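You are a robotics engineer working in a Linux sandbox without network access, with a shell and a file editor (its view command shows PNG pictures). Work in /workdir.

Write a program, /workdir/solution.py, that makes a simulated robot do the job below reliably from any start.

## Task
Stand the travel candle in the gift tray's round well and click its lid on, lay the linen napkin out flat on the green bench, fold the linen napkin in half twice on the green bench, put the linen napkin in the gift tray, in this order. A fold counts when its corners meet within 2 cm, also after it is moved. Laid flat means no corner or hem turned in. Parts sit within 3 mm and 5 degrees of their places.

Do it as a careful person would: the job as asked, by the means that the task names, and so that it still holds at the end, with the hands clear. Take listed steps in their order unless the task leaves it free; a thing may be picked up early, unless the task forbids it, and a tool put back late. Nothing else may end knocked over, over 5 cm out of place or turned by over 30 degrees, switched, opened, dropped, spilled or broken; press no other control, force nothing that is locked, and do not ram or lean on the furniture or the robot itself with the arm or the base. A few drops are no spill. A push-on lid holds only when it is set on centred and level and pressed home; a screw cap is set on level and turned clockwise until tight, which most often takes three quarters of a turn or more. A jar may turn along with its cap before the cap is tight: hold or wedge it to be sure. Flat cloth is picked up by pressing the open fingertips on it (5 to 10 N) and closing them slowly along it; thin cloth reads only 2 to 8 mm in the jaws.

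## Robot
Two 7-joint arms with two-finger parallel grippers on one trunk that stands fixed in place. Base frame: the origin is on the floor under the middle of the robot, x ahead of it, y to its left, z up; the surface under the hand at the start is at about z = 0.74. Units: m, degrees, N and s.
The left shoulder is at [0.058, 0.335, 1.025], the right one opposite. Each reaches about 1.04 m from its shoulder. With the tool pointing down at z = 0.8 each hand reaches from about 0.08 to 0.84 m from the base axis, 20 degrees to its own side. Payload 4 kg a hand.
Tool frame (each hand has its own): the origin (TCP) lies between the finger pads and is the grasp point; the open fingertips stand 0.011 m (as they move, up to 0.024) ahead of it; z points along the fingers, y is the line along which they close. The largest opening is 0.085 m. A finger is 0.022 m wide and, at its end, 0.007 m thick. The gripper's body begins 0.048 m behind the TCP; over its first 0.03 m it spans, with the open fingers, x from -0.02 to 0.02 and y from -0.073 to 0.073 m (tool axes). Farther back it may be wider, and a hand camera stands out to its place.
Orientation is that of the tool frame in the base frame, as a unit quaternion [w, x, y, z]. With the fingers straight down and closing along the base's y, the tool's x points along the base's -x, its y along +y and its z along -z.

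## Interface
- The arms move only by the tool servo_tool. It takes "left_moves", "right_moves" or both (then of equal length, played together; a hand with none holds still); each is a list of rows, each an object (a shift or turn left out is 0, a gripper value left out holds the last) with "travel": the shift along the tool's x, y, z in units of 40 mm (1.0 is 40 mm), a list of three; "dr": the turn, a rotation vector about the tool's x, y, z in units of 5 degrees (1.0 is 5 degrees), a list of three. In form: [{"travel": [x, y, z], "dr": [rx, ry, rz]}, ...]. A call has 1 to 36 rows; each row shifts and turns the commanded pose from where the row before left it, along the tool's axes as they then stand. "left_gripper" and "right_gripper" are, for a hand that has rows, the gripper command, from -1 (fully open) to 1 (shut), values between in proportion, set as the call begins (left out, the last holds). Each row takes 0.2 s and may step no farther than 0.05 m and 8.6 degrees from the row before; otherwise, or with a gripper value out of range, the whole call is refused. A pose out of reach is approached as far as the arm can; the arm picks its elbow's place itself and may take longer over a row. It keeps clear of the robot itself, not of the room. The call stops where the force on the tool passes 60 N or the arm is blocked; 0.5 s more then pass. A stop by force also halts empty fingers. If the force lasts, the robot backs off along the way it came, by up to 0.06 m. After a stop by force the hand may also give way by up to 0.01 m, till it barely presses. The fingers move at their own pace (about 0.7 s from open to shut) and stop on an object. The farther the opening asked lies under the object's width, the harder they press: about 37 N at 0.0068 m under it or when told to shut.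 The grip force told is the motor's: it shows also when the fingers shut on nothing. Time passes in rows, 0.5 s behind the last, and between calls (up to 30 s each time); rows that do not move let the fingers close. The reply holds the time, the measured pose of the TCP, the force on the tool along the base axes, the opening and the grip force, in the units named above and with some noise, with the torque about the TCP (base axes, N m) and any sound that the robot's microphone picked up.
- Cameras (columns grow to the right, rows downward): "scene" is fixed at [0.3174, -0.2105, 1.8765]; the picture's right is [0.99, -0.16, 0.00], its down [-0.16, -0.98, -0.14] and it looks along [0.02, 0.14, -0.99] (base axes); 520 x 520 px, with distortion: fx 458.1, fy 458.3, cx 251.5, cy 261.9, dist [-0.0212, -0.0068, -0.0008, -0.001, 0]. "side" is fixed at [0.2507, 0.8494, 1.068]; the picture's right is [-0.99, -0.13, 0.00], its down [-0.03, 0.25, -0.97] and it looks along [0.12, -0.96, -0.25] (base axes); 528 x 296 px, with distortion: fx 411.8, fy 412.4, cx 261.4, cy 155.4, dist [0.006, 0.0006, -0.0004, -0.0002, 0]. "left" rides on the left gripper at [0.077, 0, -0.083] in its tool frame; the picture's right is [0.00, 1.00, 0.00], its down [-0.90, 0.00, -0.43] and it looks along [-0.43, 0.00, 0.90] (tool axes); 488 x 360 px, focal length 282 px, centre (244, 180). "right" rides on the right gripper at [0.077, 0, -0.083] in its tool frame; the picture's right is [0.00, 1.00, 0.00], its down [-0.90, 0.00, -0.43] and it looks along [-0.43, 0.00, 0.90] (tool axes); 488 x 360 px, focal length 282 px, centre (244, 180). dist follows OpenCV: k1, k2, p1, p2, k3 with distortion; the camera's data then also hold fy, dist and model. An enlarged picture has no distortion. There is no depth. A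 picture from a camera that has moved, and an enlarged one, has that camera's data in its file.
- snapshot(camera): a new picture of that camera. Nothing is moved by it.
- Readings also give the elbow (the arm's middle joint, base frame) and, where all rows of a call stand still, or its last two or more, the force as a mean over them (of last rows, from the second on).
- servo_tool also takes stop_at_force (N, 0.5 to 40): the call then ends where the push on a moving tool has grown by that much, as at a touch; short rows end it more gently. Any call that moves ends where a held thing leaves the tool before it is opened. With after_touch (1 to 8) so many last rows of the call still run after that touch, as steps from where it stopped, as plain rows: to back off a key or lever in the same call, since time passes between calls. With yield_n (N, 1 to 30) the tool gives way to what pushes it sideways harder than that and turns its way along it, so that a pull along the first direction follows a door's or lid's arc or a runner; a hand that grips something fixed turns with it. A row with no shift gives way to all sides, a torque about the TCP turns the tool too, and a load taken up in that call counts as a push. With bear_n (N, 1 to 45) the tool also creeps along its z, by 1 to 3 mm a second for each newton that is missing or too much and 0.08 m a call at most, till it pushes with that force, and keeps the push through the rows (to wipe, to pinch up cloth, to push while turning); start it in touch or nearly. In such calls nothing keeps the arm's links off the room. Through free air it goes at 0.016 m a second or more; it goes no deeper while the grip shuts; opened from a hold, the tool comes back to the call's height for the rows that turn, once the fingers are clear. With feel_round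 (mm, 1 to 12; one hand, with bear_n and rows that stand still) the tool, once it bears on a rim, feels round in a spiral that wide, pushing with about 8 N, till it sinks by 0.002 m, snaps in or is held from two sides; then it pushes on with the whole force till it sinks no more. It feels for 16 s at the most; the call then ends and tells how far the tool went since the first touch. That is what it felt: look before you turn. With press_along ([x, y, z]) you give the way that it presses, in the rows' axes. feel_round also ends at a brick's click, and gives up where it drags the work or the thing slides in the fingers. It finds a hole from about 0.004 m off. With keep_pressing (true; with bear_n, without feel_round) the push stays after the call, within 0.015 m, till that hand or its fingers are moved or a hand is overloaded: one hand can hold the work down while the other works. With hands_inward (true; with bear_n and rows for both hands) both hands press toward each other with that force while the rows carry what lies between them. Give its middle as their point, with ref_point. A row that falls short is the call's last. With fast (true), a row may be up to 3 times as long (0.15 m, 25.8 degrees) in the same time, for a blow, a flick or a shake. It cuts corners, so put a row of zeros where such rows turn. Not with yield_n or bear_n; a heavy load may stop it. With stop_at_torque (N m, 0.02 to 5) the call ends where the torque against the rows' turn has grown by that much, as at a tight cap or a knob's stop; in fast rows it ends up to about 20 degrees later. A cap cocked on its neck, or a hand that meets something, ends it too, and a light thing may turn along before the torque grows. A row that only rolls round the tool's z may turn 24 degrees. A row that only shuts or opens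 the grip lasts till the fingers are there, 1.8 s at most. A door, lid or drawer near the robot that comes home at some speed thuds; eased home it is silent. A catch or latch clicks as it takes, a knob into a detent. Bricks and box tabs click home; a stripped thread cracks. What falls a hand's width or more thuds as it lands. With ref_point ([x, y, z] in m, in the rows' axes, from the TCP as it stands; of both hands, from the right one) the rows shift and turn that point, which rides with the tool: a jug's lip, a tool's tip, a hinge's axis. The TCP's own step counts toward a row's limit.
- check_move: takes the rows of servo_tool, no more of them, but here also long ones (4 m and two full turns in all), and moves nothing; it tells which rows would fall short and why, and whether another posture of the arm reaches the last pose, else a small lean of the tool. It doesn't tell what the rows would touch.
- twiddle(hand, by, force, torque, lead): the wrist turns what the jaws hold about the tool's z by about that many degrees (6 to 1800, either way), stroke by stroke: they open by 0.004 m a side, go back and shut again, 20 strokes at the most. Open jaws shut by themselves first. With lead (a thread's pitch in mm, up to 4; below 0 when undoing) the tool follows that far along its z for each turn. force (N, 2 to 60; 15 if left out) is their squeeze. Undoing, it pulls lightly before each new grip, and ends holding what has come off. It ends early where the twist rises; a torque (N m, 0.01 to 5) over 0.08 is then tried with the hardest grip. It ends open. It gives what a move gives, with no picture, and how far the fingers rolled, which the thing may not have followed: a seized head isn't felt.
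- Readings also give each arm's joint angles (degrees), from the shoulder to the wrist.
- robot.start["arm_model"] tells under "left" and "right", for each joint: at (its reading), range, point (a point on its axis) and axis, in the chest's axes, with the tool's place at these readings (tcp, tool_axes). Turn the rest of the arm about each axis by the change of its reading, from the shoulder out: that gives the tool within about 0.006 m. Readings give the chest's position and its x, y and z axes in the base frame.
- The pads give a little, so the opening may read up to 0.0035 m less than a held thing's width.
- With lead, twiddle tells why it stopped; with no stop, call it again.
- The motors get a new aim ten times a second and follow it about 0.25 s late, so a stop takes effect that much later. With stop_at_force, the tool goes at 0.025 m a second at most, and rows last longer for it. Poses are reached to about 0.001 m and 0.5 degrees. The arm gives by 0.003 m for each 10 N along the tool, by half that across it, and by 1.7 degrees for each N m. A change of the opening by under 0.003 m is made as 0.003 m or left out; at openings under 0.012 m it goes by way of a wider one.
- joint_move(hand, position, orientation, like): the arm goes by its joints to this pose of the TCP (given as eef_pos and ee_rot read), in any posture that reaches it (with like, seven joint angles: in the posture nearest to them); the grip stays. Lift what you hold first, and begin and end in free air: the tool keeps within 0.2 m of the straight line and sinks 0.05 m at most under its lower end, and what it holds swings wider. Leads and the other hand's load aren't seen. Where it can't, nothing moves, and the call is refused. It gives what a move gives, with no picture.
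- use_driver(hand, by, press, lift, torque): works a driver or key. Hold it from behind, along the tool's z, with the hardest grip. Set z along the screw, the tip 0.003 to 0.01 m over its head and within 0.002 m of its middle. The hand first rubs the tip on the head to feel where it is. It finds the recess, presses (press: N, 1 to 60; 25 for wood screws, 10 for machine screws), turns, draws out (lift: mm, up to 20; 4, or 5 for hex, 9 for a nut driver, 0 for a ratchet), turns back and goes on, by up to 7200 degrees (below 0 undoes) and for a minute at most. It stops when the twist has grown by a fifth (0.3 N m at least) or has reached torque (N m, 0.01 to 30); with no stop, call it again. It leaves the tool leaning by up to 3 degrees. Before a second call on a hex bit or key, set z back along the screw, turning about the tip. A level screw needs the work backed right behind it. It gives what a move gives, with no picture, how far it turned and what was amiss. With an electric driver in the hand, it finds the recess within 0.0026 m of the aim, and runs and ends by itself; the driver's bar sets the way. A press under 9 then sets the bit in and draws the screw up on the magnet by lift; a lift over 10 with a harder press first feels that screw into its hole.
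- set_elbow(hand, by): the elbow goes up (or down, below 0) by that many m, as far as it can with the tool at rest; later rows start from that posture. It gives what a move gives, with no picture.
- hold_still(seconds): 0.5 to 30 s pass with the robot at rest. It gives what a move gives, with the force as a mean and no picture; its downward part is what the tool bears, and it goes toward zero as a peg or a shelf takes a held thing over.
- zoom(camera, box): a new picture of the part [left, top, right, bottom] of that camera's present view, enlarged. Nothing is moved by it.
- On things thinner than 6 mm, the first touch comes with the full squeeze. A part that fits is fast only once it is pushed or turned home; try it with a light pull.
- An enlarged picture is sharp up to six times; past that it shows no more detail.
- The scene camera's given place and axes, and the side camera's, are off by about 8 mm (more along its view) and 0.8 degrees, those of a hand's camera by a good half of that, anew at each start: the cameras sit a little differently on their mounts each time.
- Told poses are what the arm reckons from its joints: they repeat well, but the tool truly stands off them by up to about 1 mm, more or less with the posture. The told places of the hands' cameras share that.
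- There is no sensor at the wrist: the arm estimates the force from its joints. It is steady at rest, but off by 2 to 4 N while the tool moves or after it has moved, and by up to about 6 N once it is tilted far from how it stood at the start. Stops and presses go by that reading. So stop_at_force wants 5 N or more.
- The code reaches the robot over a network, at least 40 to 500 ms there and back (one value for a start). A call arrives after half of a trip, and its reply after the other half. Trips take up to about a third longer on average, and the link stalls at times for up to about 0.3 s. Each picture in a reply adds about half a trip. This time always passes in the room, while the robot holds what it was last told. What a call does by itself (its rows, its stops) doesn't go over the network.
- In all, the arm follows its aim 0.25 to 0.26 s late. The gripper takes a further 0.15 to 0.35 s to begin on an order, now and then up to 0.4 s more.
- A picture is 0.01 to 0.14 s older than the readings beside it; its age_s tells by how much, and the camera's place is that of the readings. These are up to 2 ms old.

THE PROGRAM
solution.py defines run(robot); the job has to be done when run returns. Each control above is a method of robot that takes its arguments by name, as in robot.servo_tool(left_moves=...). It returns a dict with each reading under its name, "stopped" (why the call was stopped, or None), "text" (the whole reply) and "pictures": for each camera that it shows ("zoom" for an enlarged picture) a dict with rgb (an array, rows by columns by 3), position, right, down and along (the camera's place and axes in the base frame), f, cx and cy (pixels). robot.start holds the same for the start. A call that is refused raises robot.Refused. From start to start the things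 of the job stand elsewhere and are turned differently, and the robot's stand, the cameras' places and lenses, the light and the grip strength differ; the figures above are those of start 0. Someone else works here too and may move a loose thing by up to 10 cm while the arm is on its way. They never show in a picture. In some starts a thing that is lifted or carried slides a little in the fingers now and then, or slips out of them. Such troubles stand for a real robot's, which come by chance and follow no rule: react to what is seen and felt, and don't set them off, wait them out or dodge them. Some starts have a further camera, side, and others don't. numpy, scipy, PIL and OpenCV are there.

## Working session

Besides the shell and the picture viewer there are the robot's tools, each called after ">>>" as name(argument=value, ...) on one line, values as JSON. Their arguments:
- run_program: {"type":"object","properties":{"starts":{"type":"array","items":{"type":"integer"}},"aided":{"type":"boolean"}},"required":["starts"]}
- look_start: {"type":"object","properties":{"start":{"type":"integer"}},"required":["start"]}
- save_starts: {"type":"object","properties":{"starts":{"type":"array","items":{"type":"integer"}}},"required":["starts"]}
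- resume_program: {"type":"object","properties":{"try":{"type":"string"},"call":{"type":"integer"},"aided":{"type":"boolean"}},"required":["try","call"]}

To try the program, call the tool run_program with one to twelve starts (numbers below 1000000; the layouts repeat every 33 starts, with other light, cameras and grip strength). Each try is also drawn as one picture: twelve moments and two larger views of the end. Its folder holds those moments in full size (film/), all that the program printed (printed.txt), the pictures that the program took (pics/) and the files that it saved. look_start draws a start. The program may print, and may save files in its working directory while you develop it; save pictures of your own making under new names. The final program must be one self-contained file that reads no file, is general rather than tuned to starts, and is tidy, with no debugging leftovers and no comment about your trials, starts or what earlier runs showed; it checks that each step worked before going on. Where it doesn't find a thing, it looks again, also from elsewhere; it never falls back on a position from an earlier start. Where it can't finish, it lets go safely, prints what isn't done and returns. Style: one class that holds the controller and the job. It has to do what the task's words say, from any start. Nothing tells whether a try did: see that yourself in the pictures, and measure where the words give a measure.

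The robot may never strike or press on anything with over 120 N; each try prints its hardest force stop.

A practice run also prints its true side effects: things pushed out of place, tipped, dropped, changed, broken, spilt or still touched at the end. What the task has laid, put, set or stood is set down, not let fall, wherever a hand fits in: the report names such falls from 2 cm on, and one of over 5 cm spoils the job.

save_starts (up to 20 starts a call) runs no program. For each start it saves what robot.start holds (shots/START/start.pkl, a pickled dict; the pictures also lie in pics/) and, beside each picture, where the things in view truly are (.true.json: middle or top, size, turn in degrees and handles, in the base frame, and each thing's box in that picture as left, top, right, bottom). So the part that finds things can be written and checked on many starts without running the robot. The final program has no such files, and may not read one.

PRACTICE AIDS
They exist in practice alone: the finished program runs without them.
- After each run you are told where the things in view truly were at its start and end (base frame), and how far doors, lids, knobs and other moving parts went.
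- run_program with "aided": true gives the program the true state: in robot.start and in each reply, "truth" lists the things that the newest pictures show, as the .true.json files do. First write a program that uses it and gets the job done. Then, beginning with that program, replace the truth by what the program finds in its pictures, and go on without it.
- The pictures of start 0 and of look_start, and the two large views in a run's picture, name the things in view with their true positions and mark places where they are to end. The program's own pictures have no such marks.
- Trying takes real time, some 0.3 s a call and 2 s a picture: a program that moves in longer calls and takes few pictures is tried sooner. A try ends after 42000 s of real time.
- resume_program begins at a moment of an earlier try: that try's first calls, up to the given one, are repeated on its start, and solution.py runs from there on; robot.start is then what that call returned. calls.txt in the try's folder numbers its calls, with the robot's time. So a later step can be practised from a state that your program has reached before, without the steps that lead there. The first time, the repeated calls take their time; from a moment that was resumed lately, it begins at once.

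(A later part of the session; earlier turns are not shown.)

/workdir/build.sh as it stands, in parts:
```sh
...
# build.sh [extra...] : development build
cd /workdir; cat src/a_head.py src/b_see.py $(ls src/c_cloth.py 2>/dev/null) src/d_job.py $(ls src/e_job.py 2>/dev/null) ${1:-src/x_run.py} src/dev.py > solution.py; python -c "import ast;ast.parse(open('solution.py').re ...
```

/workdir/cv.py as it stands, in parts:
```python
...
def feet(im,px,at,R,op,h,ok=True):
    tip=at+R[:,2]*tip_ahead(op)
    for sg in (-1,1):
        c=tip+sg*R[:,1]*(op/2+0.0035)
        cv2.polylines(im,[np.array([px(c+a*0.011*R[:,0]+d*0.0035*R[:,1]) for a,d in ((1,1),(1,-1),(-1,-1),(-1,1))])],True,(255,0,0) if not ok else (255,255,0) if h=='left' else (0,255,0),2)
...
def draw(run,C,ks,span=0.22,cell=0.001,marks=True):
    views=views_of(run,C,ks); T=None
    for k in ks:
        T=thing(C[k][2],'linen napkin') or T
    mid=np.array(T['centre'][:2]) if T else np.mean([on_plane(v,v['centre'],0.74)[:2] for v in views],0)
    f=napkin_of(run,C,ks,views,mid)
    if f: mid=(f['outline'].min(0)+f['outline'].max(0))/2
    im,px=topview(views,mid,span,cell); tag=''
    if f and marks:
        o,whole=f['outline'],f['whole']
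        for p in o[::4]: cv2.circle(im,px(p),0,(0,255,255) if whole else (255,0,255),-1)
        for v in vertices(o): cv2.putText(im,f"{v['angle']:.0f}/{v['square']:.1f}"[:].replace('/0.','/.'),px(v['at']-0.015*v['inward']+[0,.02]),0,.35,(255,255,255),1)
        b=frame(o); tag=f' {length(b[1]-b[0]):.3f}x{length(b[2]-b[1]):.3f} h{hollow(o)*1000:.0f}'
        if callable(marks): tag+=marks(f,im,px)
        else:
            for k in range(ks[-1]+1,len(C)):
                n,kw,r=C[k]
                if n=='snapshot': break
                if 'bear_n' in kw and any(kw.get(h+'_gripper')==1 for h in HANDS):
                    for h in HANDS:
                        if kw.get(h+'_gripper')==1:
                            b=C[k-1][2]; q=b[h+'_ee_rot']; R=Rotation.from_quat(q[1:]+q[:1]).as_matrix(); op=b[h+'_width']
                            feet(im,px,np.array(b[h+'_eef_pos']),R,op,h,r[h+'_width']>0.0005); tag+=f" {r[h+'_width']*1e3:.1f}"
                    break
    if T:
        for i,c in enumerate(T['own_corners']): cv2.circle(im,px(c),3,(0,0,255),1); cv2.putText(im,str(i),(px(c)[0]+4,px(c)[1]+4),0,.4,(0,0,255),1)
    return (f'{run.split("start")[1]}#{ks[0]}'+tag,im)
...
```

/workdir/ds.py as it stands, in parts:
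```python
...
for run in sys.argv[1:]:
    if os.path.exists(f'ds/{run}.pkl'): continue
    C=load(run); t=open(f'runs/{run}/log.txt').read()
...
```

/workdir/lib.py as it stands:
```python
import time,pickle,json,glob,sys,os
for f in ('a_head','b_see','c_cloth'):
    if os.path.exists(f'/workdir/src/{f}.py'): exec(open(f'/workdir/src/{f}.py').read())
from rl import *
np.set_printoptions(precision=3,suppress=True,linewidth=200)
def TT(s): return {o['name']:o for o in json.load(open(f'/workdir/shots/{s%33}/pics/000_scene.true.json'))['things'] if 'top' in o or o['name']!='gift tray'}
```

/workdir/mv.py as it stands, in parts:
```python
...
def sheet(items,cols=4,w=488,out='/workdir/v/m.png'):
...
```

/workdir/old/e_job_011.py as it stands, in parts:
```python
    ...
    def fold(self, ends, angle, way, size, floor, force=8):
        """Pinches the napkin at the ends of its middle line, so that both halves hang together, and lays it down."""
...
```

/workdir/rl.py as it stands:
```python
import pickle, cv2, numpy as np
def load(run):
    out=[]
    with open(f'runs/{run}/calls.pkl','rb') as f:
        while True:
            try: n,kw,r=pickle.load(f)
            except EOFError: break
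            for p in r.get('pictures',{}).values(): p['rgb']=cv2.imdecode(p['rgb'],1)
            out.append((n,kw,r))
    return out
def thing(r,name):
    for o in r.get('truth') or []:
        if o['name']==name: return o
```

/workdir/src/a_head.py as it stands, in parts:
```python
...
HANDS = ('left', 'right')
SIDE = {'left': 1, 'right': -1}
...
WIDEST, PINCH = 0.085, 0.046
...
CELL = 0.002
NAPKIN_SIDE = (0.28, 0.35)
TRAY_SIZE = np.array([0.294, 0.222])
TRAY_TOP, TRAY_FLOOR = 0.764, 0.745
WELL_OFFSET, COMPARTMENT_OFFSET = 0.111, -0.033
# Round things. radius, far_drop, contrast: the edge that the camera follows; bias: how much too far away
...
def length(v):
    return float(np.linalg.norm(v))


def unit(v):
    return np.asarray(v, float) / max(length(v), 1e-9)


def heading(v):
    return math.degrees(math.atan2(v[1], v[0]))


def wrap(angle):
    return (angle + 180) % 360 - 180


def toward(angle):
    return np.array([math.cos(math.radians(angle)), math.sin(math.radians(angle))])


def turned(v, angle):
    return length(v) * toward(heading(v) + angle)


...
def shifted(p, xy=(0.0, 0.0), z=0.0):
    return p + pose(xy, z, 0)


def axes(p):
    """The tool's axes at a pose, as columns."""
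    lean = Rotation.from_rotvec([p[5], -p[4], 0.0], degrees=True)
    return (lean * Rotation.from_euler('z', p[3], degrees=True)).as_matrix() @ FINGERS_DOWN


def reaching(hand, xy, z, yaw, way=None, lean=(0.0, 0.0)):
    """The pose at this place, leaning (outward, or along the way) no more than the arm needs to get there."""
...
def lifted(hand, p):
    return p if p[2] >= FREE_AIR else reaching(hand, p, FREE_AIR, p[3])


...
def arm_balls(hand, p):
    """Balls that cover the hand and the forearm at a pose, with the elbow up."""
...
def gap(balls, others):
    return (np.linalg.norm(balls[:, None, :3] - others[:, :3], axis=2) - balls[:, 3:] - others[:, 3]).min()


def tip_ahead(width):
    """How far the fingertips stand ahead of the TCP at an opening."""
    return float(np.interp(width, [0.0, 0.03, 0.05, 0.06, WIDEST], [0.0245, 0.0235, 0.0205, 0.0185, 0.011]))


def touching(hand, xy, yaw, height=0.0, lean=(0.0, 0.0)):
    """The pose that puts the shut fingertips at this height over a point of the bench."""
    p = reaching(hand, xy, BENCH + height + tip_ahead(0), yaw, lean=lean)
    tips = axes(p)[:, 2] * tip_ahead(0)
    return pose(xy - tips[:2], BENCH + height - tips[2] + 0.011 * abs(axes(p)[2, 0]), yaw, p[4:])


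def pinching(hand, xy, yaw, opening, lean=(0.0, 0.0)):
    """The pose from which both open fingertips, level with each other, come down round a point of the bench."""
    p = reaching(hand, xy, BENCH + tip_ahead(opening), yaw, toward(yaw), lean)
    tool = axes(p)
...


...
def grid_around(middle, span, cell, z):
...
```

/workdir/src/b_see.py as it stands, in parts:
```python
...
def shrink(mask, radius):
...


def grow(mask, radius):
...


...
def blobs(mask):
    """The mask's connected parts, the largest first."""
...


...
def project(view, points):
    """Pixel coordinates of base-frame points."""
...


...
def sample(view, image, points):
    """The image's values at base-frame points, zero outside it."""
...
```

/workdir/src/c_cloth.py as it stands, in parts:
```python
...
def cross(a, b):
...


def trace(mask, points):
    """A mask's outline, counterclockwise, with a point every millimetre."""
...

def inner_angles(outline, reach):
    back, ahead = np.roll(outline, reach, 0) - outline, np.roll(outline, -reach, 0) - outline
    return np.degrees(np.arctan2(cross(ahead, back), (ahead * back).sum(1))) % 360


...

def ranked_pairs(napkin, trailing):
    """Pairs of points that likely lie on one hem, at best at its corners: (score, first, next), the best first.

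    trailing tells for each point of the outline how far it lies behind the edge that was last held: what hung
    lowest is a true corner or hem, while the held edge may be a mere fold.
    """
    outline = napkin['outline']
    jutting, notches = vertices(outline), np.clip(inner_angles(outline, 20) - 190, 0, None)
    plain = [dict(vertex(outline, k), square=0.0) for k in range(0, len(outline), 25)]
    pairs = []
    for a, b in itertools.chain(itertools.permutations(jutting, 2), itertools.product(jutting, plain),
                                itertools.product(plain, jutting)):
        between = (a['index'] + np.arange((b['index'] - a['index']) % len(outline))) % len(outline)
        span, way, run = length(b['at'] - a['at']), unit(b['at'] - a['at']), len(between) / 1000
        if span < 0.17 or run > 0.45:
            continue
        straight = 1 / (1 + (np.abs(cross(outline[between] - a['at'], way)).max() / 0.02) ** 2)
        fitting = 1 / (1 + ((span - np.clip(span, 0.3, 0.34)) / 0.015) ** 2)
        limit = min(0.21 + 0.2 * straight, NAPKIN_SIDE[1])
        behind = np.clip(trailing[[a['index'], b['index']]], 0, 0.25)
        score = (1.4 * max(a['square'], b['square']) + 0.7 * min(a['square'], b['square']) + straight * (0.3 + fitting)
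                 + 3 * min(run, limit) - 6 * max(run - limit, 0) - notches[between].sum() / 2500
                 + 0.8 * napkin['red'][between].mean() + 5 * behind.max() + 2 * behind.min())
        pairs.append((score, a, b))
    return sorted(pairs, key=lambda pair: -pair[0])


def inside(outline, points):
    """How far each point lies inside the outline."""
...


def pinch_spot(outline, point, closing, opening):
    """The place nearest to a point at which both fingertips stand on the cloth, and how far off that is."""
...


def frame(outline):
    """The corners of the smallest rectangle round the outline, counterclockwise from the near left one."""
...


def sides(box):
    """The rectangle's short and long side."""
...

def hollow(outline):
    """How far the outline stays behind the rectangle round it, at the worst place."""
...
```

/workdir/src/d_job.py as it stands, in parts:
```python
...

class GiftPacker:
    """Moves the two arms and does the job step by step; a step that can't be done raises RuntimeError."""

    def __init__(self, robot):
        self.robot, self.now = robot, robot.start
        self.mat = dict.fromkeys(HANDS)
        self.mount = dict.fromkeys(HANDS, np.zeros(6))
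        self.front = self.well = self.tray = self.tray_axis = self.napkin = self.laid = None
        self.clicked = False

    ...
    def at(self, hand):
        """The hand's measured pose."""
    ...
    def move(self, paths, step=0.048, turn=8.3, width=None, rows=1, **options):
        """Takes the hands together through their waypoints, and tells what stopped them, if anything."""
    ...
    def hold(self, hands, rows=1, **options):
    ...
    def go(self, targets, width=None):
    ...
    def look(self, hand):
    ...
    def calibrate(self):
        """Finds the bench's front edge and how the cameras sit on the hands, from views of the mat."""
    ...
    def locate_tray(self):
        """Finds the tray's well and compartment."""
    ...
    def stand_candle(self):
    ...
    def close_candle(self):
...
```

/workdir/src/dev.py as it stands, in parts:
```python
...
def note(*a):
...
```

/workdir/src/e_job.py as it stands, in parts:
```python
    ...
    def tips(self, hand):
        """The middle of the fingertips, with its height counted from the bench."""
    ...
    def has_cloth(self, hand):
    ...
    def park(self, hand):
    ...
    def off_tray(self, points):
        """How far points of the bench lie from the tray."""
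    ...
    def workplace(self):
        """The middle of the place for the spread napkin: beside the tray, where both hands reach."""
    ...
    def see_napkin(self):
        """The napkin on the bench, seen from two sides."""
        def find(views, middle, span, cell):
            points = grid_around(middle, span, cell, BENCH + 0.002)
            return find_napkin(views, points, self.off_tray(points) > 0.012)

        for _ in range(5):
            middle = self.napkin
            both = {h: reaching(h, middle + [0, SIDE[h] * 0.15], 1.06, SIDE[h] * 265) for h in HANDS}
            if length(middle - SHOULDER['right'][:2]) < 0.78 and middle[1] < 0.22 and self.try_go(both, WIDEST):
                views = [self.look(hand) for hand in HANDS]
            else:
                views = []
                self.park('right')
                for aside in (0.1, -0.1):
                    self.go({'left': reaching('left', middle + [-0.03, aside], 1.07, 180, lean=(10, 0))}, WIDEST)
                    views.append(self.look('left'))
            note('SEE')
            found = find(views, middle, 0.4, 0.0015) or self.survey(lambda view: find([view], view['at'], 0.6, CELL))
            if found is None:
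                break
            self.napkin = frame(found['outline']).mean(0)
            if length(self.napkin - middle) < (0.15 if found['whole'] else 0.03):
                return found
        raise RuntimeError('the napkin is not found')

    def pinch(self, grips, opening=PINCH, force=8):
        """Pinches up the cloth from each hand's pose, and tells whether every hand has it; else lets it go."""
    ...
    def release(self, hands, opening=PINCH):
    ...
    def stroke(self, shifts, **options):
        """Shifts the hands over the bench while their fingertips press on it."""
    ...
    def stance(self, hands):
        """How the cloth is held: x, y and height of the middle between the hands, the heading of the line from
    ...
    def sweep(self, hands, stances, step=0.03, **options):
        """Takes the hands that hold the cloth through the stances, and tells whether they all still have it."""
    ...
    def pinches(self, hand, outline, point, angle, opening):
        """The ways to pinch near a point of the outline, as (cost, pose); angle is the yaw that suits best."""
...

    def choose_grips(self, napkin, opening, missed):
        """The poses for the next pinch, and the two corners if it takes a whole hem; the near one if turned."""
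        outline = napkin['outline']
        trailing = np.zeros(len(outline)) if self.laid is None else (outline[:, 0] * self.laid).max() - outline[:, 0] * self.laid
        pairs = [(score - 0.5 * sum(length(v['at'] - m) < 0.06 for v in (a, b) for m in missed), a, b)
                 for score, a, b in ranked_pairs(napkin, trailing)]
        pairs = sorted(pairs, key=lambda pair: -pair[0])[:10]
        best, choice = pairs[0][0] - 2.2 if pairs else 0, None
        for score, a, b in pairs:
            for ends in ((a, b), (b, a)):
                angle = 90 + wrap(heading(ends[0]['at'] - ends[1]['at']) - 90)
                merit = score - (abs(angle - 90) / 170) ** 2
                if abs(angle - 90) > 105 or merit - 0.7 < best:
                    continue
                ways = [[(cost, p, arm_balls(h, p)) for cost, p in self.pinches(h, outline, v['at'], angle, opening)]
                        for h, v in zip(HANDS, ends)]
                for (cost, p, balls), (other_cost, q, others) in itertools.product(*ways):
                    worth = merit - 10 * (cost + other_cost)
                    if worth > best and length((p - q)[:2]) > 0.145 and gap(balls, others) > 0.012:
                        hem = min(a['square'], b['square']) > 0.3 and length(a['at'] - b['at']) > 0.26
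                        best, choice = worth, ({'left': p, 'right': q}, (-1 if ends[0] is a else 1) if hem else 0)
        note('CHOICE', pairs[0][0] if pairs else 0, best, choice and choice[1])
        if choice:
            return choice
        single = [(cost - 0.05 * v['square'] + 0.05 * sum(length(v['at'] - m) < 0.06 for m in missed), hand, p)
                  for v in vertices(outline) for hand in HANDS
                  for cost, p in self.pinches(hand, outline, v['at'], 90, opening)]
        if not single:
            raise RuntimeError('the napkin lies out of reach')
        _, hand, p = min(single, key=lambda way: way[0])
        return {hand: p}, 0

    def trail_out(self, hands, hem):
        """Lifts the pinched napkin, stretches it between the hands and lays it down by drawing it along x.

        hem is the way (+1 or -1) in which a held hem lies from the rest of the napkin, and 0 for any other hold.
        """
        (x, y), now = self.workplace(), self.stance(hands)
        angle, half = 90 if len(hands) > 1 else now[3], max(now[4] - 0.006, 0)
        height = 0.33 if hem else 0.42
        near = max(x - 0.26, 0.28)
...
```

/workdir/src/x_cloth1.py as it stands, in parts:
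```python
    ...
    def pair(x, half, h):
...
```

View /workdir/v/m.png

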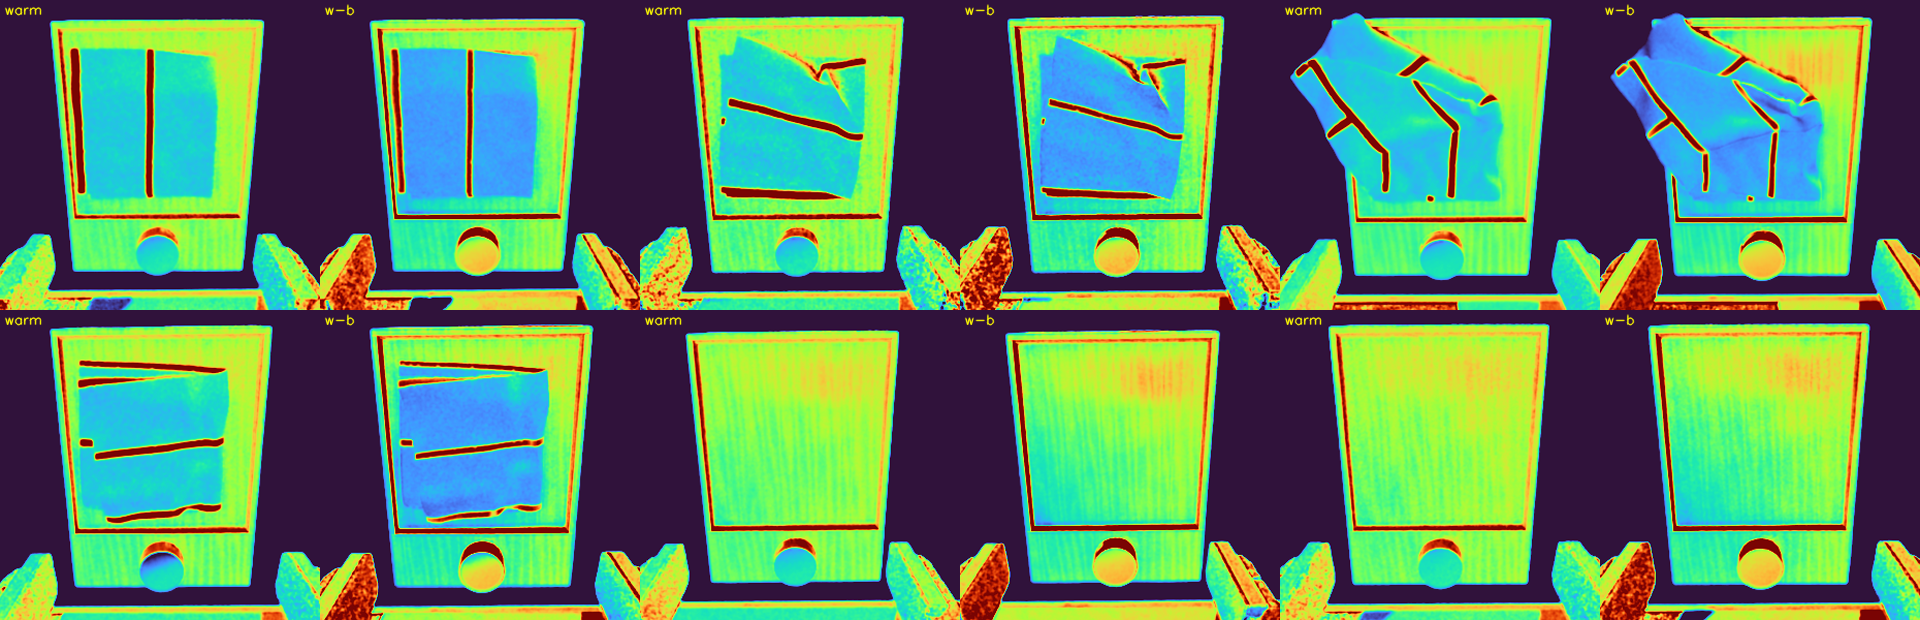

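```bash
cd /workdir && cp src/e_job.py old/e_job_012.py && cp src/c_cloth.py old/c_cloth_012.py && python - <<'E'
import re
s=open('src/c_cloth.py').read()
s=s.replace('''def inner_angles(''','''def find_newcomer(before, after, points):
    """The outline of what has come into the tray between two views of it, or None."""
    change = np.abs(sample(after, after['warm'], points) - sample(before, before['warm'], points)) > 0.05
    parts = blobs(shrink(grow(change & (sample(after, after['clear'], points) > 0.99), 2), 10))
    return trace(grow(parts[0], 12) & shrink(grow(change, 3), 3), points) if parts else None


def inner_angles(''',1)
s=s.replace('''def ranked_pairs(napkin, trailing):''','''def ranked_pairs(napkin, trailing, weights):''')
s=s.replace('''    lowest is a true corner or hem, while the held edge may be a mere fold.
''','''    lowest is a true corner or hem, while the held edge may be a mere fold. weights tell how much that counts
    for the point that trails less and for the one that trails more.
''')
s=s.replace("behind = np.clip(trailing[[a['index'], b['index']]], 0, 0.25)","behind = np.sort(np.clip(trailing[[a['index'], b['index']]], 0, 0.25))")
s=s.replace("+ 5 * behind.max() + 2 * behind.min())","+ behind @ weights)")
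s=s.replace("NAPKIN_SIDE[1])","NAPKIN_SIDE + 0.013)")
s=s.rstrip()+'''


def area(outline):
    return cross(outline, np.roll(outline, -1, 0)).sum() / 2


def is_folded(outline, folds):
    """Whether the outline is that of the napkin neatly folded so many times; 0 for the napkin laid flat."""
    off = sides(frame(outline)) - NAPKIN_SIDE / np.array([[1, 1], [2, 1], [2, 2]][folds])
    return off.min() > -SHORTFALL[folds] and off.max() < 0.009 and hollow(outline) < HOLLOW[folds]


'''
open('src/c_cloth.py','w').write(s)
s=open('src/a_head.py').read()
s=s.replace("NAPKIN_SIDE = (0.28, 0.35)\n","""NAPKIN_SIDE = 0.338
# What the outline of the napkin may lack in size and in fullness when it lies flat, folded once and folded twice.
SHORTFALL, HOLLOW = (0.006, 0.012, 0.018), (0.013, 0.016, 0.018)
""")
s=s.replace("WELL_OFFSET, COMPARTMENT_OFFSET = 0.111, -0.033","WELL_OFFSET, COMPARTMENT_OFFSET, COMPARTMENT_SIDE = 0.111, -0.033, 0.21")
open('src/a_head.py','w').write(s)

s=open('src/e_job.py').read()
head=s[:s.index("    def choose_grips(")]
new='''    def choose_grips(self, napkin, opening, missed):
        """The poses for the next pinch; the way along x that lays the napkin down without turning it over, or 0
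        for a heap; and whether both hands take the edge that trailed last."""
        outline = napkin['outline']
        trailing = (outline[:, 0] * self.laid).max() - outline[:, 0] * self.laid
        pairs = [(score - 0.5 * sum(length(v['at'] - m) < 0.06 for v in (a, b) for m in missed), a, b)
                 for score, a, b in ranked_pairs(napkin, trailing, self.weights)]
        pairs = sorted(pairs, key=lambda pair: -pair[0])[:10]
        best, choice = pairs[0][0] - 2.2 if pairs else 0, None
        for score, a, b in pairs:
            for ends, way in (((a, b), -1), ((b, a), 1)):
                angle = 90 + wrap(heading(ends[0]['at'] - ends[1]['at']) - 90)
                merit = score - (abs(angle - 90) / 170) ** 2
                if abs(angle - 90) > 105 or merit - 0.7 < best:
                    continue
                ways = [[(cost, p, arm_balls(h, p)) for cost, p in self.pinches(h, outline, v['at'], angle, opening)]
                        for h, v in zip(HANDS, ends)]
                for (cost, p, balls), (other_cost, q, others) in itertools.product(*ways):
                    worth = merit - 10 * (cost + other_cost)
                    if worth > best and length((p - q)[:2]) > 0.145 and gap(balls, others) > 0.012:
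                        best, choice = worth, ({'left': p, 'right': q}, way if area(outline) > 0.05 else 0,
                                               trailing[[a['index'], b['index']]].min() > 0.12)
        note('CHOICE', pairs[0][0] if pairs else 0, best, choice and choice[1:])
        if choice:
            return choice
        single = [(cost - 0.05 * v['square'] + 0.05 * sum(length(v['at'] - m) < 0.06 for m in missed), hand, p)
                  for v in vertices(outline) for hand in HANDS
                  for cost, p in self.pinches(hand, outline, v['at'], 90, opening)]
        if not single:
            raise RuntimeError('the napkin lies out of reach')
        _, hand, p = min(single, key=lambda way: way[0])
        return {hand: p}, 0, False

    def trail_out(self, hands, way):
        """Lifts the pinched napkin, stretches it between the hands and lays it down by drawing it along x.

        Gives half the distance between the hands, or None where a hand loses the cloth.
        """
        (x, y), now = self.workplace(), self.stance(hands)
        angle, half = 90 if len(hands) > 1 else now[3], max(now[4] - 0.006, 0)
        near, rise = max(x - 0.26, 0.28), 0.16 if self.off_tray(now) > 0 else 0.38
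        if not self.sweep(hands, [(*now[:2], rise, now[3], half), (x + 0.04 if way < 0 else near, y, 0.38, angle, half)], 0.04):
            return None
        if len(hands) > 1:
            now = self.stance(hands)
            if not self.sweep(hands, [(*now[:4], 0.24)], 0.002 if now[4] > 0.12 else 0.003, stop_at_force=5):
                return None
            half = self.stance(hands)[4] - 0.003
            note('half', half)
        y += max(half - 0.165, 0)
        neat = way and half < 0.175
        way, height = way if neat else 1, 0.325 if neat and half > WHOLE_HEM else 0.41
        end = x + (0.12 * way if neat else 0.2 if len(hands) > 1 else 0.25)
        start = end + 0.39 if way < 0 else near
        path = [(start, height), (start + 0.12 * way, min(height - 0.04, 0.33)), (end - 0.02 * way, 0.033), (end + 0.01 * way, 0.025)]
        path = [(at, y, z, angle, half) for at, z in path]
        if not (self.sweep(hands, path[:1], 0.035) and self.sweep(hands, path[1:])):
            return None
        self.sweep(hands, [(end, y, 0.002 if neat else 0.012, angle, half)], 0.006)
        if neat:
            self.hold(hands, 4, bear_n=6)
            self.stroke(dict.fromkeys(hands, (0.012 * way, 0)), width=PINCH)
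            self.stroke({hand: (0.018 * way, SIDE[hand] * 0.004) for hand in hands})
        self.release(hands)
        self.napkin, self.laid = np.array([x, y]), way
        return half

    def lay_anew(self, hands, way):
        """Lays the pinched napkin out, with one hand if the other loses it; gives half the hands' distance."""
        hands = list(hands)
        while hands:
            half = self.trail_out(hands, way if len(hands) > 1 else 0)
            if half is not None:
                return half
            note('LOST')
            for hand in [h for h in hands if not self.has_cloth(h)]:
                hands.remove(hand)
                self.release([hand])
                self.park(hand)
        self.laid = 0
        return 0

    def draw(self, outline, way):
        """Draws the napkin a little along x by two corners, which rolls out what is tucked under behind."""
        box = frame(outline)
        corners = box[[0, 1]] if way < 0 else box[[3, 2]]
        spots = [pinch_spot(outline, c + 0.033 * unit(box.mean(0) - c), toward(0), 0.008)[0] for c in corners]
        shift = max(0.06 * way, self.front + 0.01 - min(spot[0] for spot in spots))
        ends = {hand: touching(hand, spot + [max(shift, 0), 0], SIDE[hand] * 265, 0.004) for hand, spot in zip(HANDS, spots)}
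        self.go({hand: shifted(p, (-max(shift, 0), 0), 0.03) for hand, p in ends.items()}, 0)
        self.move({hand: shifted(p, (-max(shift, 0), 0)) for hand, p in ends.items()}, 0.009)
        self.hold(HANDS, 6, bear_n=6)
        self.stroke({hand: (shift, SIDE[hand] * 0.004) for hand in HANDS})
        self.move({hand: lifted(hand, self.at(hand)) for hand in HANDS})
        self.napkin, self.laid = box.mean(0) + [shift, 0], way

    def spread_napkin(self, napkin):
        """Works the napkin open till it lies as a square, and gives it as it is then seen."""
        missed, draws = [], 0
        while self.now['time_s'] < PATIENCE:
            outline = napkin['outline']
            short, long = sides(frame(outline))
            if is_folded(outline, 0) and (draws or hollow(outline) < 0.008):
                return napkin
            if draws < 2 and short > 0.275 and long > 0.325 and area(outline) > 0.93 * short * long:
                note('DRAW', -(self.laid or 1))
                self.draw(outline, -(self.laid or 1))
                draws += 1
            else:
                draws, opening = 0, PINCH + 0.008 * min(len(missed), 2)
                grips, way, trailed = self.choose_grips(napkin, opening, missed)
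                for hand in set(HANDS) - set(grips):
                    self.park(hand)
                if self.pinch(grips, opening):
                    missed, half = [], self.lay_anew(grips, way)
                    self.weights = (0, 0) if way and half > WHOLE_HEM else (-4, 5) if way and trailed else (2, 5)
                else:
                    missed += [p[:2] for p in grips.values()]
            napkin = self.see_napkin()
        raise RuntimeError('the napkin does not come to lie flat')

    # --------------------------------------------------------------- folding and packing it

    def lay_down(self, end, way, angle, floor):
        """Lifts the napkin's middle line till both halves hang free, and lays it down along the way, with the
        hands at end. The hems touch down at a shallow slope, so that they trail and don't turn under."""
        now, drop = self.stance(HANDS), NAPKIN_SIDE / 2 - 0.021
        half = now[4] - 0.002
        path = [(*(end - back * way), z, angle, half) for back, z in (
            (0.33, drop + 0.03), (0.31, drop + 0.01), (0.16, drop - 0.016), (0.025, floor + 0.014), (0, floor))]
        done = self.sweep(HANDS, [(*now[:2], drop + 0.03, now[3], half), path[0]], 0.025)
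        if done:
            self.hold(HANDS, 2)
            done = self.sweep(HANDS, path[1:], 0.025)
        if not done:
            self.lay_anew(HANDS, 0)
            return
        self.release(HANDS)
        self.napkin = end - 0.06 * way

    def yaw_for(self, hand, angle, turn):
        """The yaw, angle or its opposite, that leaves the wrist room for a turn."""
        return min(angle + np.arange(-540, 541, 180), key=lambda yaw: abs(SIDE[hand] * (yaw + turn / 2) - 170))

    def fold_once(self, outline):
        """Pinches the ends of the middle line, a little off it so that the lower half will peep out, and folds."""
        box = frame(outline)
        ends = [box[[0, 3]].mean(0), box[[1, 2]].mean(0)]
        across = heading(ends[0] - ends[1])
        grips = {hand: pinching(hand, end + 0.004 * toward(across + 90) - SIDE[hand] * 0.012 * toward(across),
                                self.yaw_for(hand, across, 25 - across), PINCH) for hand, end in zip(HANDS, ends)}
        if self.pinch(grips):
            self.lay_down(self.workplace() + [0, -0.02] + 0.062 * toward(-65), toward(-65), 25, 0.004)

    def fold_again(self, outline):
        """Pinches both layers at the middles of the hems and of the crease, and folds."""
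        box = frame(outline)
        k = int(length(box[0] - box[1]) < length(box[1] - box[2]))
        ends = sorted([box[[k, k + 1]].mean(0), box[[k + 2, (k + 3) % 4]].mean(0)], key=lambda p: -p[1])
        across = heading(ends[0] - ends[1])
        ends, out = [outline[np.linalg.norm(outline - end, axis=1).argmin()] for end in ends], toward(across)
        hands = list(HANDS)
        for hem_in, crease_in, crease_lean, force in self.tries:
            grips = {'left': pinching('left', ends[0] - hem_in * out, across + 180, PINCH, -12 * out),
                     'right': pinching('right', ends[1] + crease_in * out, across - 360, PINCH, crease_lean * out)}
            note('TRY', hands, hem_in, crease_in, crease_lean, force)
            if not self.pinch({hand: grips[hand] for hand in hands}, force=force):
                break
            hands = [hand for hand in HANDS if self.width(hand) < 0.003]
            if not hands:
                self.lay_down(np.array([max(self.front + 0.07, 0.4), self.workplace()[1]]), toward(180), 90, 0.007)
                return
            for hand in hands:
                self.look(hand)
            self.stroke(dict.fromkeys(hands, (0, 0)), width=PINCH)
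            self.move({hand: shifted(self.at(hand), z=0.04) for hand in hands})
        self.release(HANDS)

    def scoop(self, edge, out, yaw):
        """One finger holds the folded napkin down while the other pushes its edge up against it."""
        opening = self.bite + 0.009
        p = pinching('right', edge + (opening / 2 - self.bite) * out, yaw, opening, -3.5 * out)
        self.go({'right': shifted(p, z=0.04)}, opening)
        self.move({'right': shifted(p, z=0.012)}, 0.02)
        self.move({'right': shifted(p, z=0.002)}, 0.005)
        self.hold(['right'], 7, bear_n=8)
        start = self.at('right')
        for width in [*np.arange(opening - 0.008, 0.014, -0.007), 0]:
            xy = start[:2] - (opening - max(width, 0.008)) / 2 * out
            self.move({'right': shifted(self.at('right'), xy - self.at('right')[:2])}, rows=2, bear_n=8, width=width)
        self.hold(['right'])
        self.look('right')
        note('W scoop', self.width('right'))
        return self.width('right') > 0.0025

    def unscoop(self, out):
        """Sets the scooped edge down and lets it go, with the inner finger staying where it is."""
        self.hold(['right'], 5, bear_n=5)
        for width in np.linspace(self.width('right'), 0.024, 3)[1:]:
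            self.move({'right': shifted(self.at('right'), (width - self.width('right')) / 2 * out)}, rows=2, bear_n=5, width=width)
        self.look('right')
        if self.comb:
            here = self.at('right')
            self.move({'right': [shifted(here, z=0.008), shifted(here, 0.012 * out, 0.009), shifted(here, 0.02 * out, 0.03)]}, 0.005)
        self.move({'right': lifted('right', self.at('right'))})

    def look_into_tray(self, middle):
        self.go({'right': reaching('right', middle - [0.03, 0], 1.0, -180, lean=(10, 0))}, WIDEST)
        return self.look('right')

    def put_in_tray(self, outline):
        """Draws the folded napkin over the rim into the tray, and tells whether it then lies there neatly."""
        self.locate_tray()
        middle, way = self.tray + COMPARTMENT_OFFSET * self.tray_axis, turned(self.tray_axis, 90)
        way, box = -np.sign(way[1]) * way, frame(outline)
        empty = self.look_into_tray(middle)
        self.park('left')
        a, b = max(zip(box, np.roll(box, -1, 0)), key=lambda side: (side[0] + side[1]) @ (toward(180) if self.crease_first else way))
        out, edge = turned(unit(b - a), -90), outline[np.linalg.norm(outline - (a + b) / 2, axis=1).argmin()]
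        turn = wrap(heading(way) - heading(out))
        yaw, ahead = self.yaw_for('right', heading(out) + 90, turn), NAPKIN_SIDE / 4 - self.bite + 0.004
        if not self.scoop(edge, out, yaw):
            self.unscoop(out)
            return False
        centre, gate = box.mean(0), middle - 0.19 * way
        path = [(*(centre + (gate - centre) * t + (ahead + 0.02) * turned(out, turn * min(1.5 * t, 1))), self.lift,
                 yaw + turn * min(1.5 * t, 1), 0) for t in np.linspace(0.1, 1, 7)]
        path += [(*(middle + s * way), z, yaw + turn, 0)
                 for s, z in ((-0.06, self.lift), (0, 0.028), (ahead - 0.01, 0.014), (ahead, 0.013))]
        for part in (path[:7], path[7:8], path[8:]):
            held = self.sweep(['right'], part, 0.015)
            self.look('right')
            if not held:
                break
        if held:
            self.unscoop(way)
        else:
            self.release(['right'])
        self.napkin = (centre + self.tips('right')[:2]) / 2
        for again in range(4):
            outline = find_newcomer(empty, self.look_into_tray(middle), grid_around(middle, 0.16, 0.001, TRAY_FLOOR + 0.005))
            if outline is None:
                break
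            local = (outline - middle) @ np.array([way, self.tray_axis]).T
            good = np.abs(local).max() < COMPARTMENT_SIDE / 2 and is_folded(outline, 2)
            self.report('TRAY', outline, good, np.abs(local).max(0), middle)
            if good and not again and not self.repeat:
                return True
            spot = pinch_spot(outline, middle + [0.045, 0.045], toward(45), PINCH)[0]
            if np.abs(spot - middle).max() > 0.07:
                break
            if self.now['time_s'] > PATIENCE:
                return True
            if self.pinch({'right': shifted(pinching('right', spot, -225, PINCH), z=0.007)}):
                self.lay_anew(['right'], 0)
                break
        return False

    def pack_napkin(self):
        """Spreads the napkin, folds it twice and puts it in the tray; whatever comes out untidy is done anew."""
        self.napkin, folds = self.workplace() + [0.1, 0.3], 0
        while self.now['time_s'] < PATIENCE + 200:
            napkin = self.see_napkin()
            folds = next((n for n in (folds, folds - 1) if n > 0 and is_folded(napkin['outline'], n)), 0)
            note('FOLDS', folds)
            if folds == 0:
                napkin = self.spread_napkin(napkin)
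                note('FLAT ')
            self.laid, self.weights = 0, (2, 5)
            if folds < 2:
                (self.fold_again if folds else self.fold_once)(napkin['outline'])
                folds += 1
            elif self.put_in_tray(napkin['outline']):
                return
        raise RuntimeError('the napkin does not come to lie neatly folded in the tray')

    def report(self, tag, outline, *more):
        t = self.robot.thing('linen napkin')
        c = np.array(t['own_corners']) if t else np.zeros((4, 3))
        g = [length(c[i] - c[j]) for i, j in itertools.combinations(range(4), 2)]
        note(tag, np.round(sides(frame(outline)) * 1e3).astype(int), 'h%.0f' % (hollow(outline) * 1e3), 'a%.3f' % area(outline),
             t and t['lies_open'], t and 'top%.0f' % (t['top_z'] * 1e3 - 740),
             np.array([v * 1e3 for v in g if v < 0.15 and t and t['lies_open'] < 0.56]).round().astype(int), *more[:2])
        if tag == 'TRAY':
            view = self.look('right')
            for box in (frame(outline), more[2] + [[0.11, 0.11], [0.03, 0.03]]):
                uv = project(view, np.column_stack([box, np.full(len(box), 0.75)]))
                lo, hi = np.clip(uv.min(0) - 8, 0, None), np.minimum(uv.max(0) + 8, (488, 360))
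                with contextlib.suppress(self.robot.Refused):
                    self.robot.zoom(camera='right', box=[int(v) for v in (*lo, *hi)])
'''
head=head.replace("""            if length(self.napkin - middle) < (0.15 if found['whole'] else 0.03):
                return found""","""            if length(self.napkin - middle) < (0.15 if found['whole'] else 0.03):
                self.report('STATE', found['outline'])
                return found""")
open('src/e_job.py','w').write(head+new)
s=open('src/d_job.py').read()
s=s.replace("""        self.front = self.well = self.tray = self.tray_axis = self.napkin = self.laid = None
""","""        self.front = self.well = self.tray = self.tray_axis = self.napkin = None
        self.laid, self.weights = 0, (2, 5)
""")
open('src/d_job.py','w').write(s)
s=open('src/a_head.py').read()
s=s.replace("NAPKIN_SIDE = 0.338\n","NAPKIN_SIDE = 0.338\nWHOLE_HEM = 0.145\n")
open('src/a_head.py','w').write(s)
E
cat > src/x_cloth6.py <<'E'


PATIENCE = 850
A = [(0.005, 0.004, 2, 8), (0.002, 0.002, 7, 14), (0.009, 0.008, 2, 20)]
B = [(0.005, 0.002, 7, 8), (0.003, 0.004, 2, 14), (0.009, 0.008, 7, 20)]
C = [(0.005, 0.004, 4, 15), (0.002, 0.001, 4, 8), (0.009, 0.008, 7, 20)]
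# start: tries, crease first, bite, lift, comb
PLAN = {0.4956: (A, 0, .033, .055, 0), 0.473: (B, 1, .033, .055, 1), 0.4199: (C, 0, .030, .055, 1),
        0.4597: (A, 1, .030, .055, 0), 0.4844: (B, 0, .033, .045, 1), 0.4807: (C, 1, .033, .045, 0),
        0.451: (A, 0, .030, .045, 1), 0.4625: (B, 1, .030, .055, 0), 0.4665: (C, 0, .033, .055, 0),
        0.5365: (A, 1, .033, .055, 1), 0.4628: (B, 0, .030, .055, 0), 0.4701: (C, 1, .030, .045, 1)}


def run(robot):
    job = GiftPacker(robot)
    job.tries, job.crease_first, job.bite, job.lift, job.comb = PLAN.get(robot.start['left_eef_pos'][0], PLAN[0.4956])
    job.repeat = True
    job.calibrate()
    note('mount', job.mount, 'front', job.front)
    job.locate_tray()
    job.stand_candle()
    job.close_candle()
    robot.parts = False
    note('VARIANT', 'ABC'[[A, B, C].index(job.tries)], job.crease_first, job.bite, job.lift, job.comb, 'tray', job.tray, job.tray_axis)
    job.pack_napkin()
E
./build.sh src/x_cloth6.py && cat > an3.py <<'E'
import sys; sys.path.insert(0,'/workdir')
from cv import *
from fake import G
J=G['GiftPacker']; G['note']=lambda *a:None
items=[]
for a in sys.argv[1:]:
    run,_,sl=a.partition(':'); D=pickle.load(open(f'ds/{run}.pkl','rb'))
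    if sl: D=eval('D['+sl.replace('-',':')+']')
    for d in D:
        j=J.__new__(J); j.front=d['front']; j.tray=d['well']+[.111,0]; j.tray_axis=np.array([-1.,0]); j.laid=d['way'] or 0
        im=cv2.imdecode(d['im'],1); px=lambda p:(int(round((d['mid'][1]+.3-p[1])/.0015)),int(round((d['mid'][0]+.3-p[0])/.0015)))
        j.weights=(-4,5); t=time.time()
        grips,way,tr=j.choose_grips(d['napkin'],PINCH,[])
        for h,p in grips.items(): feet(im,px,p[:3],axes(p),PINCH,h)
        for i,c in enumerate(d['T']['own_corners']): cv2.circle(im,px(c),3,(0,0,255),1)
        o=d['napkin']['outline']; s=sides(frame(o))
        items.append((f"{run[9:]}#{d['k']} way{way} tr{int(tr)} a{area(o):.3f} {area(o)/s.prod():.2f}",im[50:350,50:350]))
sheet(items,6,300)
E
python an3.py 012_start27:1-9 012_start5:2-6 012_start7:1-7 012_start24:1-7
```

```text
(no output)
```

View /workdir/v/m.png

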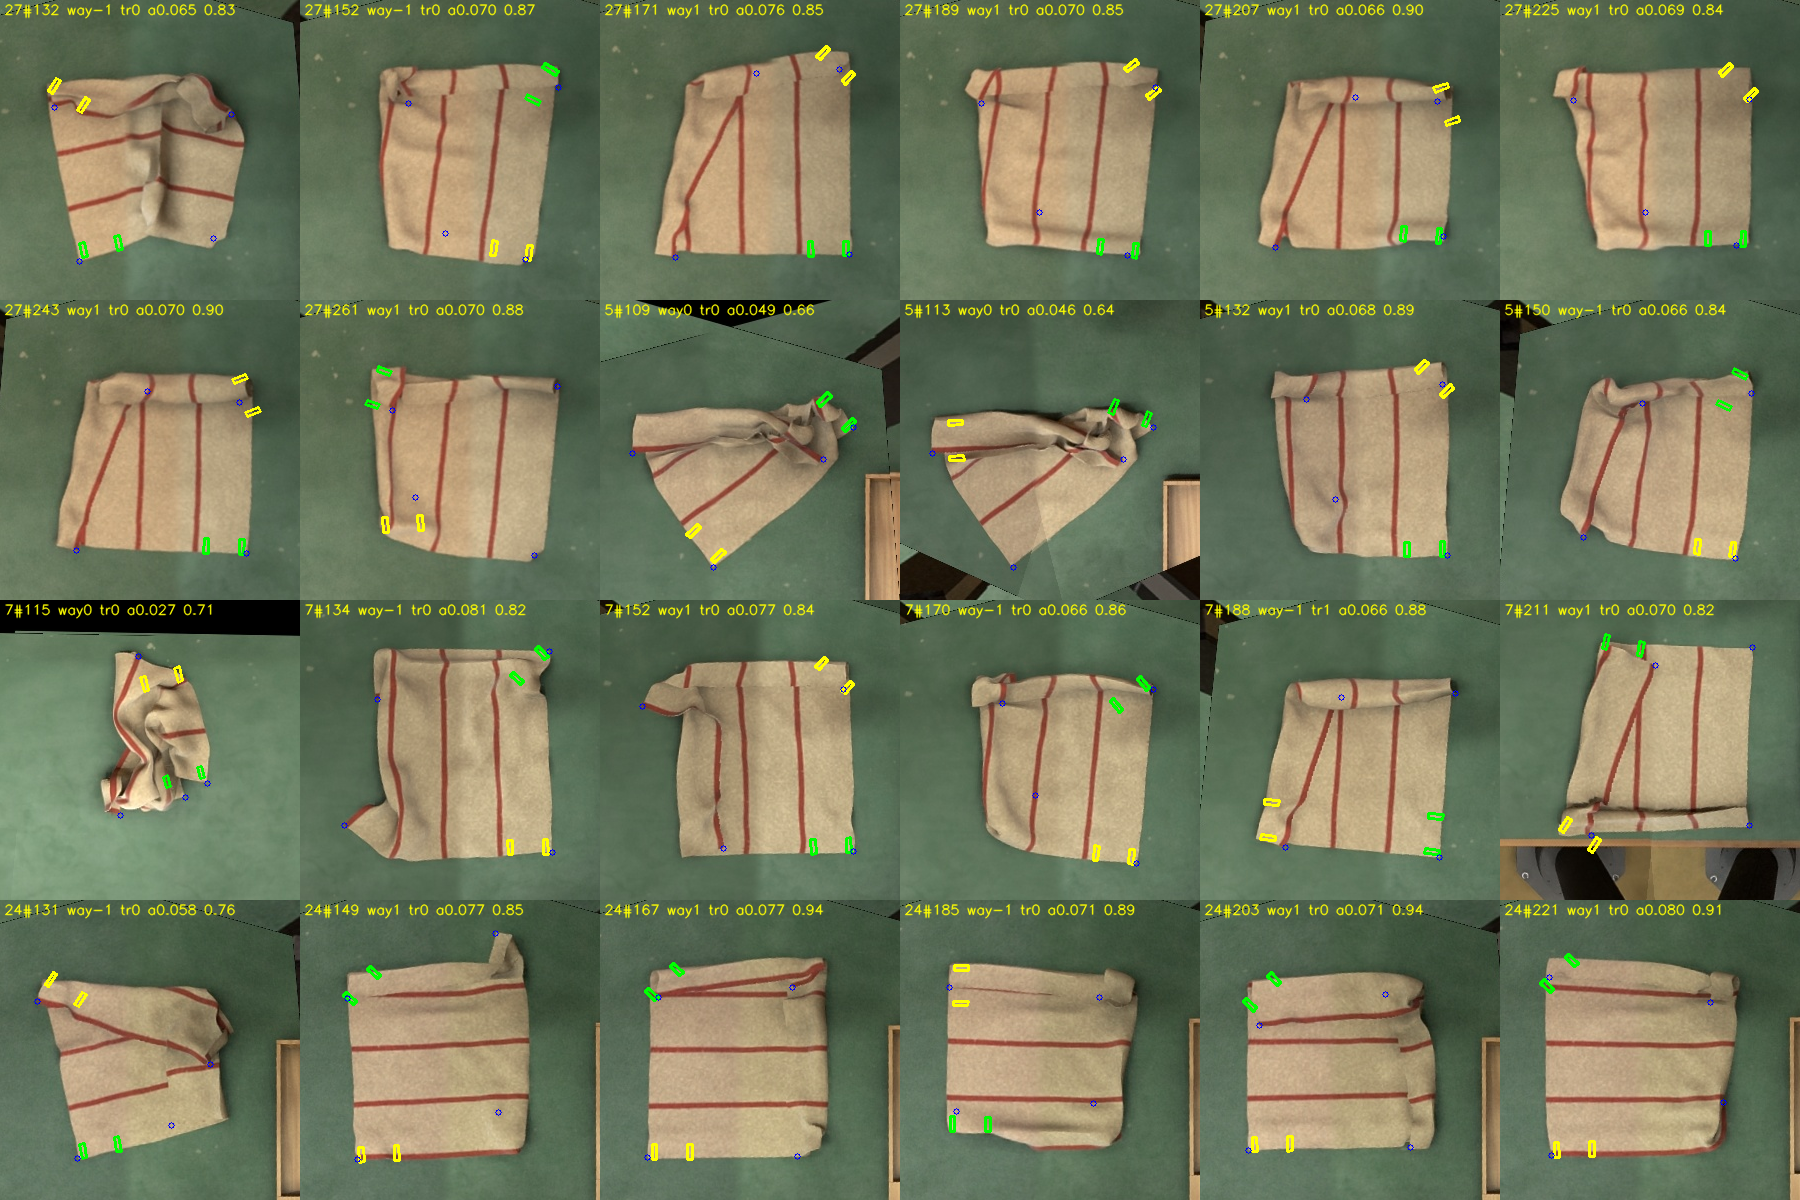

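```bash
cd /workdir && cat > an4.py <<'E'
from cv import *
D=[d for f in sorted(glob.glob('ds/01*.pkl')) for d in pickle.load(open(f,'rb'))]
items=[]
for d in D:
    o=d['napkin']['outline']
    if o[:,0].min()<d['front']+0.004:
        im=cv2.imdecode(d['im'],1); px=lambda p:(int(round((d['mid'][1]+.3-p[1])/.0015)),int(round((d['mid'][0]+.3-p[0])/.0015)))
        for p in o[::3]: cv2.circle(im,px(p),0,(0,255,255),-1)
        y=px([d['front'],0])[1]; cv2.line(im,(0,y),(60,y),(255,0,0)); 
        items.append((f"{d['run']}#{d['k']} {d['napkin']['whole']}",im[max(y-110,0):y+30,40:360]))
print(len(items)); sheet(items[:24],4,480)
E
python an4.py
```

```text
4
```

View /workdir/v/m.png

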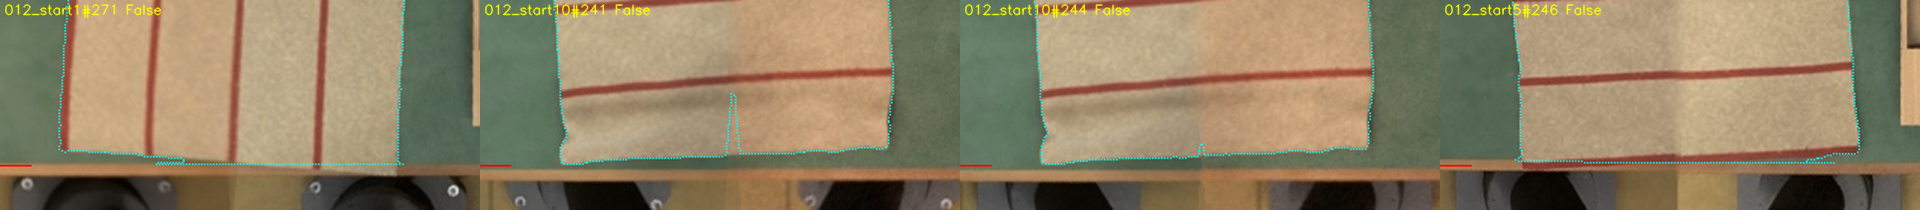

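```bash
cd /workdir && cat > /tmp/a.py <<'E'
import sys; sys.path.insert(0,'/workdir')
from cv import *
from fake import G
J=G['GiftPacker']; G['note']=lambda *a:None
d=[d for d in pickle.load(open('ds/012_start7.pkl','rb')) if d['k']==211][0]
j=J.__new__(J); j.front=d['front']; j.tray=d['well']+[.111,0]; j.tray_axis=np.array([-1.,0]); j.laid=d['way'] or 0; j.weights=(-4,5)
grips,way,tr=j.choose_grips(d['napkin'],PINCH,[]); o=d['napkin']['outline']
print(grips,d['front'],o.min(0),o.max(0),d['mid'])
p=grips['left']; R=axes(p); tip=p[:3]+R[:,2]*tip_ahead(PINCH)
f=np.array([tip+s*R[:,1]*0.0265 for s in (1,-1)])[:,:2]; print(f,inside(o,f))
im=cv2.imdecode(d['im'],1); px=lambda p:(int(round((d['mid'][1]+.3-p[1])/.0015)),int(round((d['mid'][0]+.3-p[0])/.0015)))
for q in o[::2]: cv2.circle(im,px(q),0,(0,255,255),-1)
feet(im,px,p[:3],R,PINCH,'left'); sheet([('',im)],1,700)
E
python /tmp/a.py
```

```text
{'left': array([  0.414,   0.163,   0.767, 145.976,   0.   ,   0.   ]), 'right': array([   0.693,    0.099,    0.769, -191.524,   16.657,   -3.396])} 0.4 [ 0.408 -0.095] [0.705 0.195] [0.541 0.057]
[[0.4   0.141]
 [0.429 0.184]] [0.009 0.008]
```

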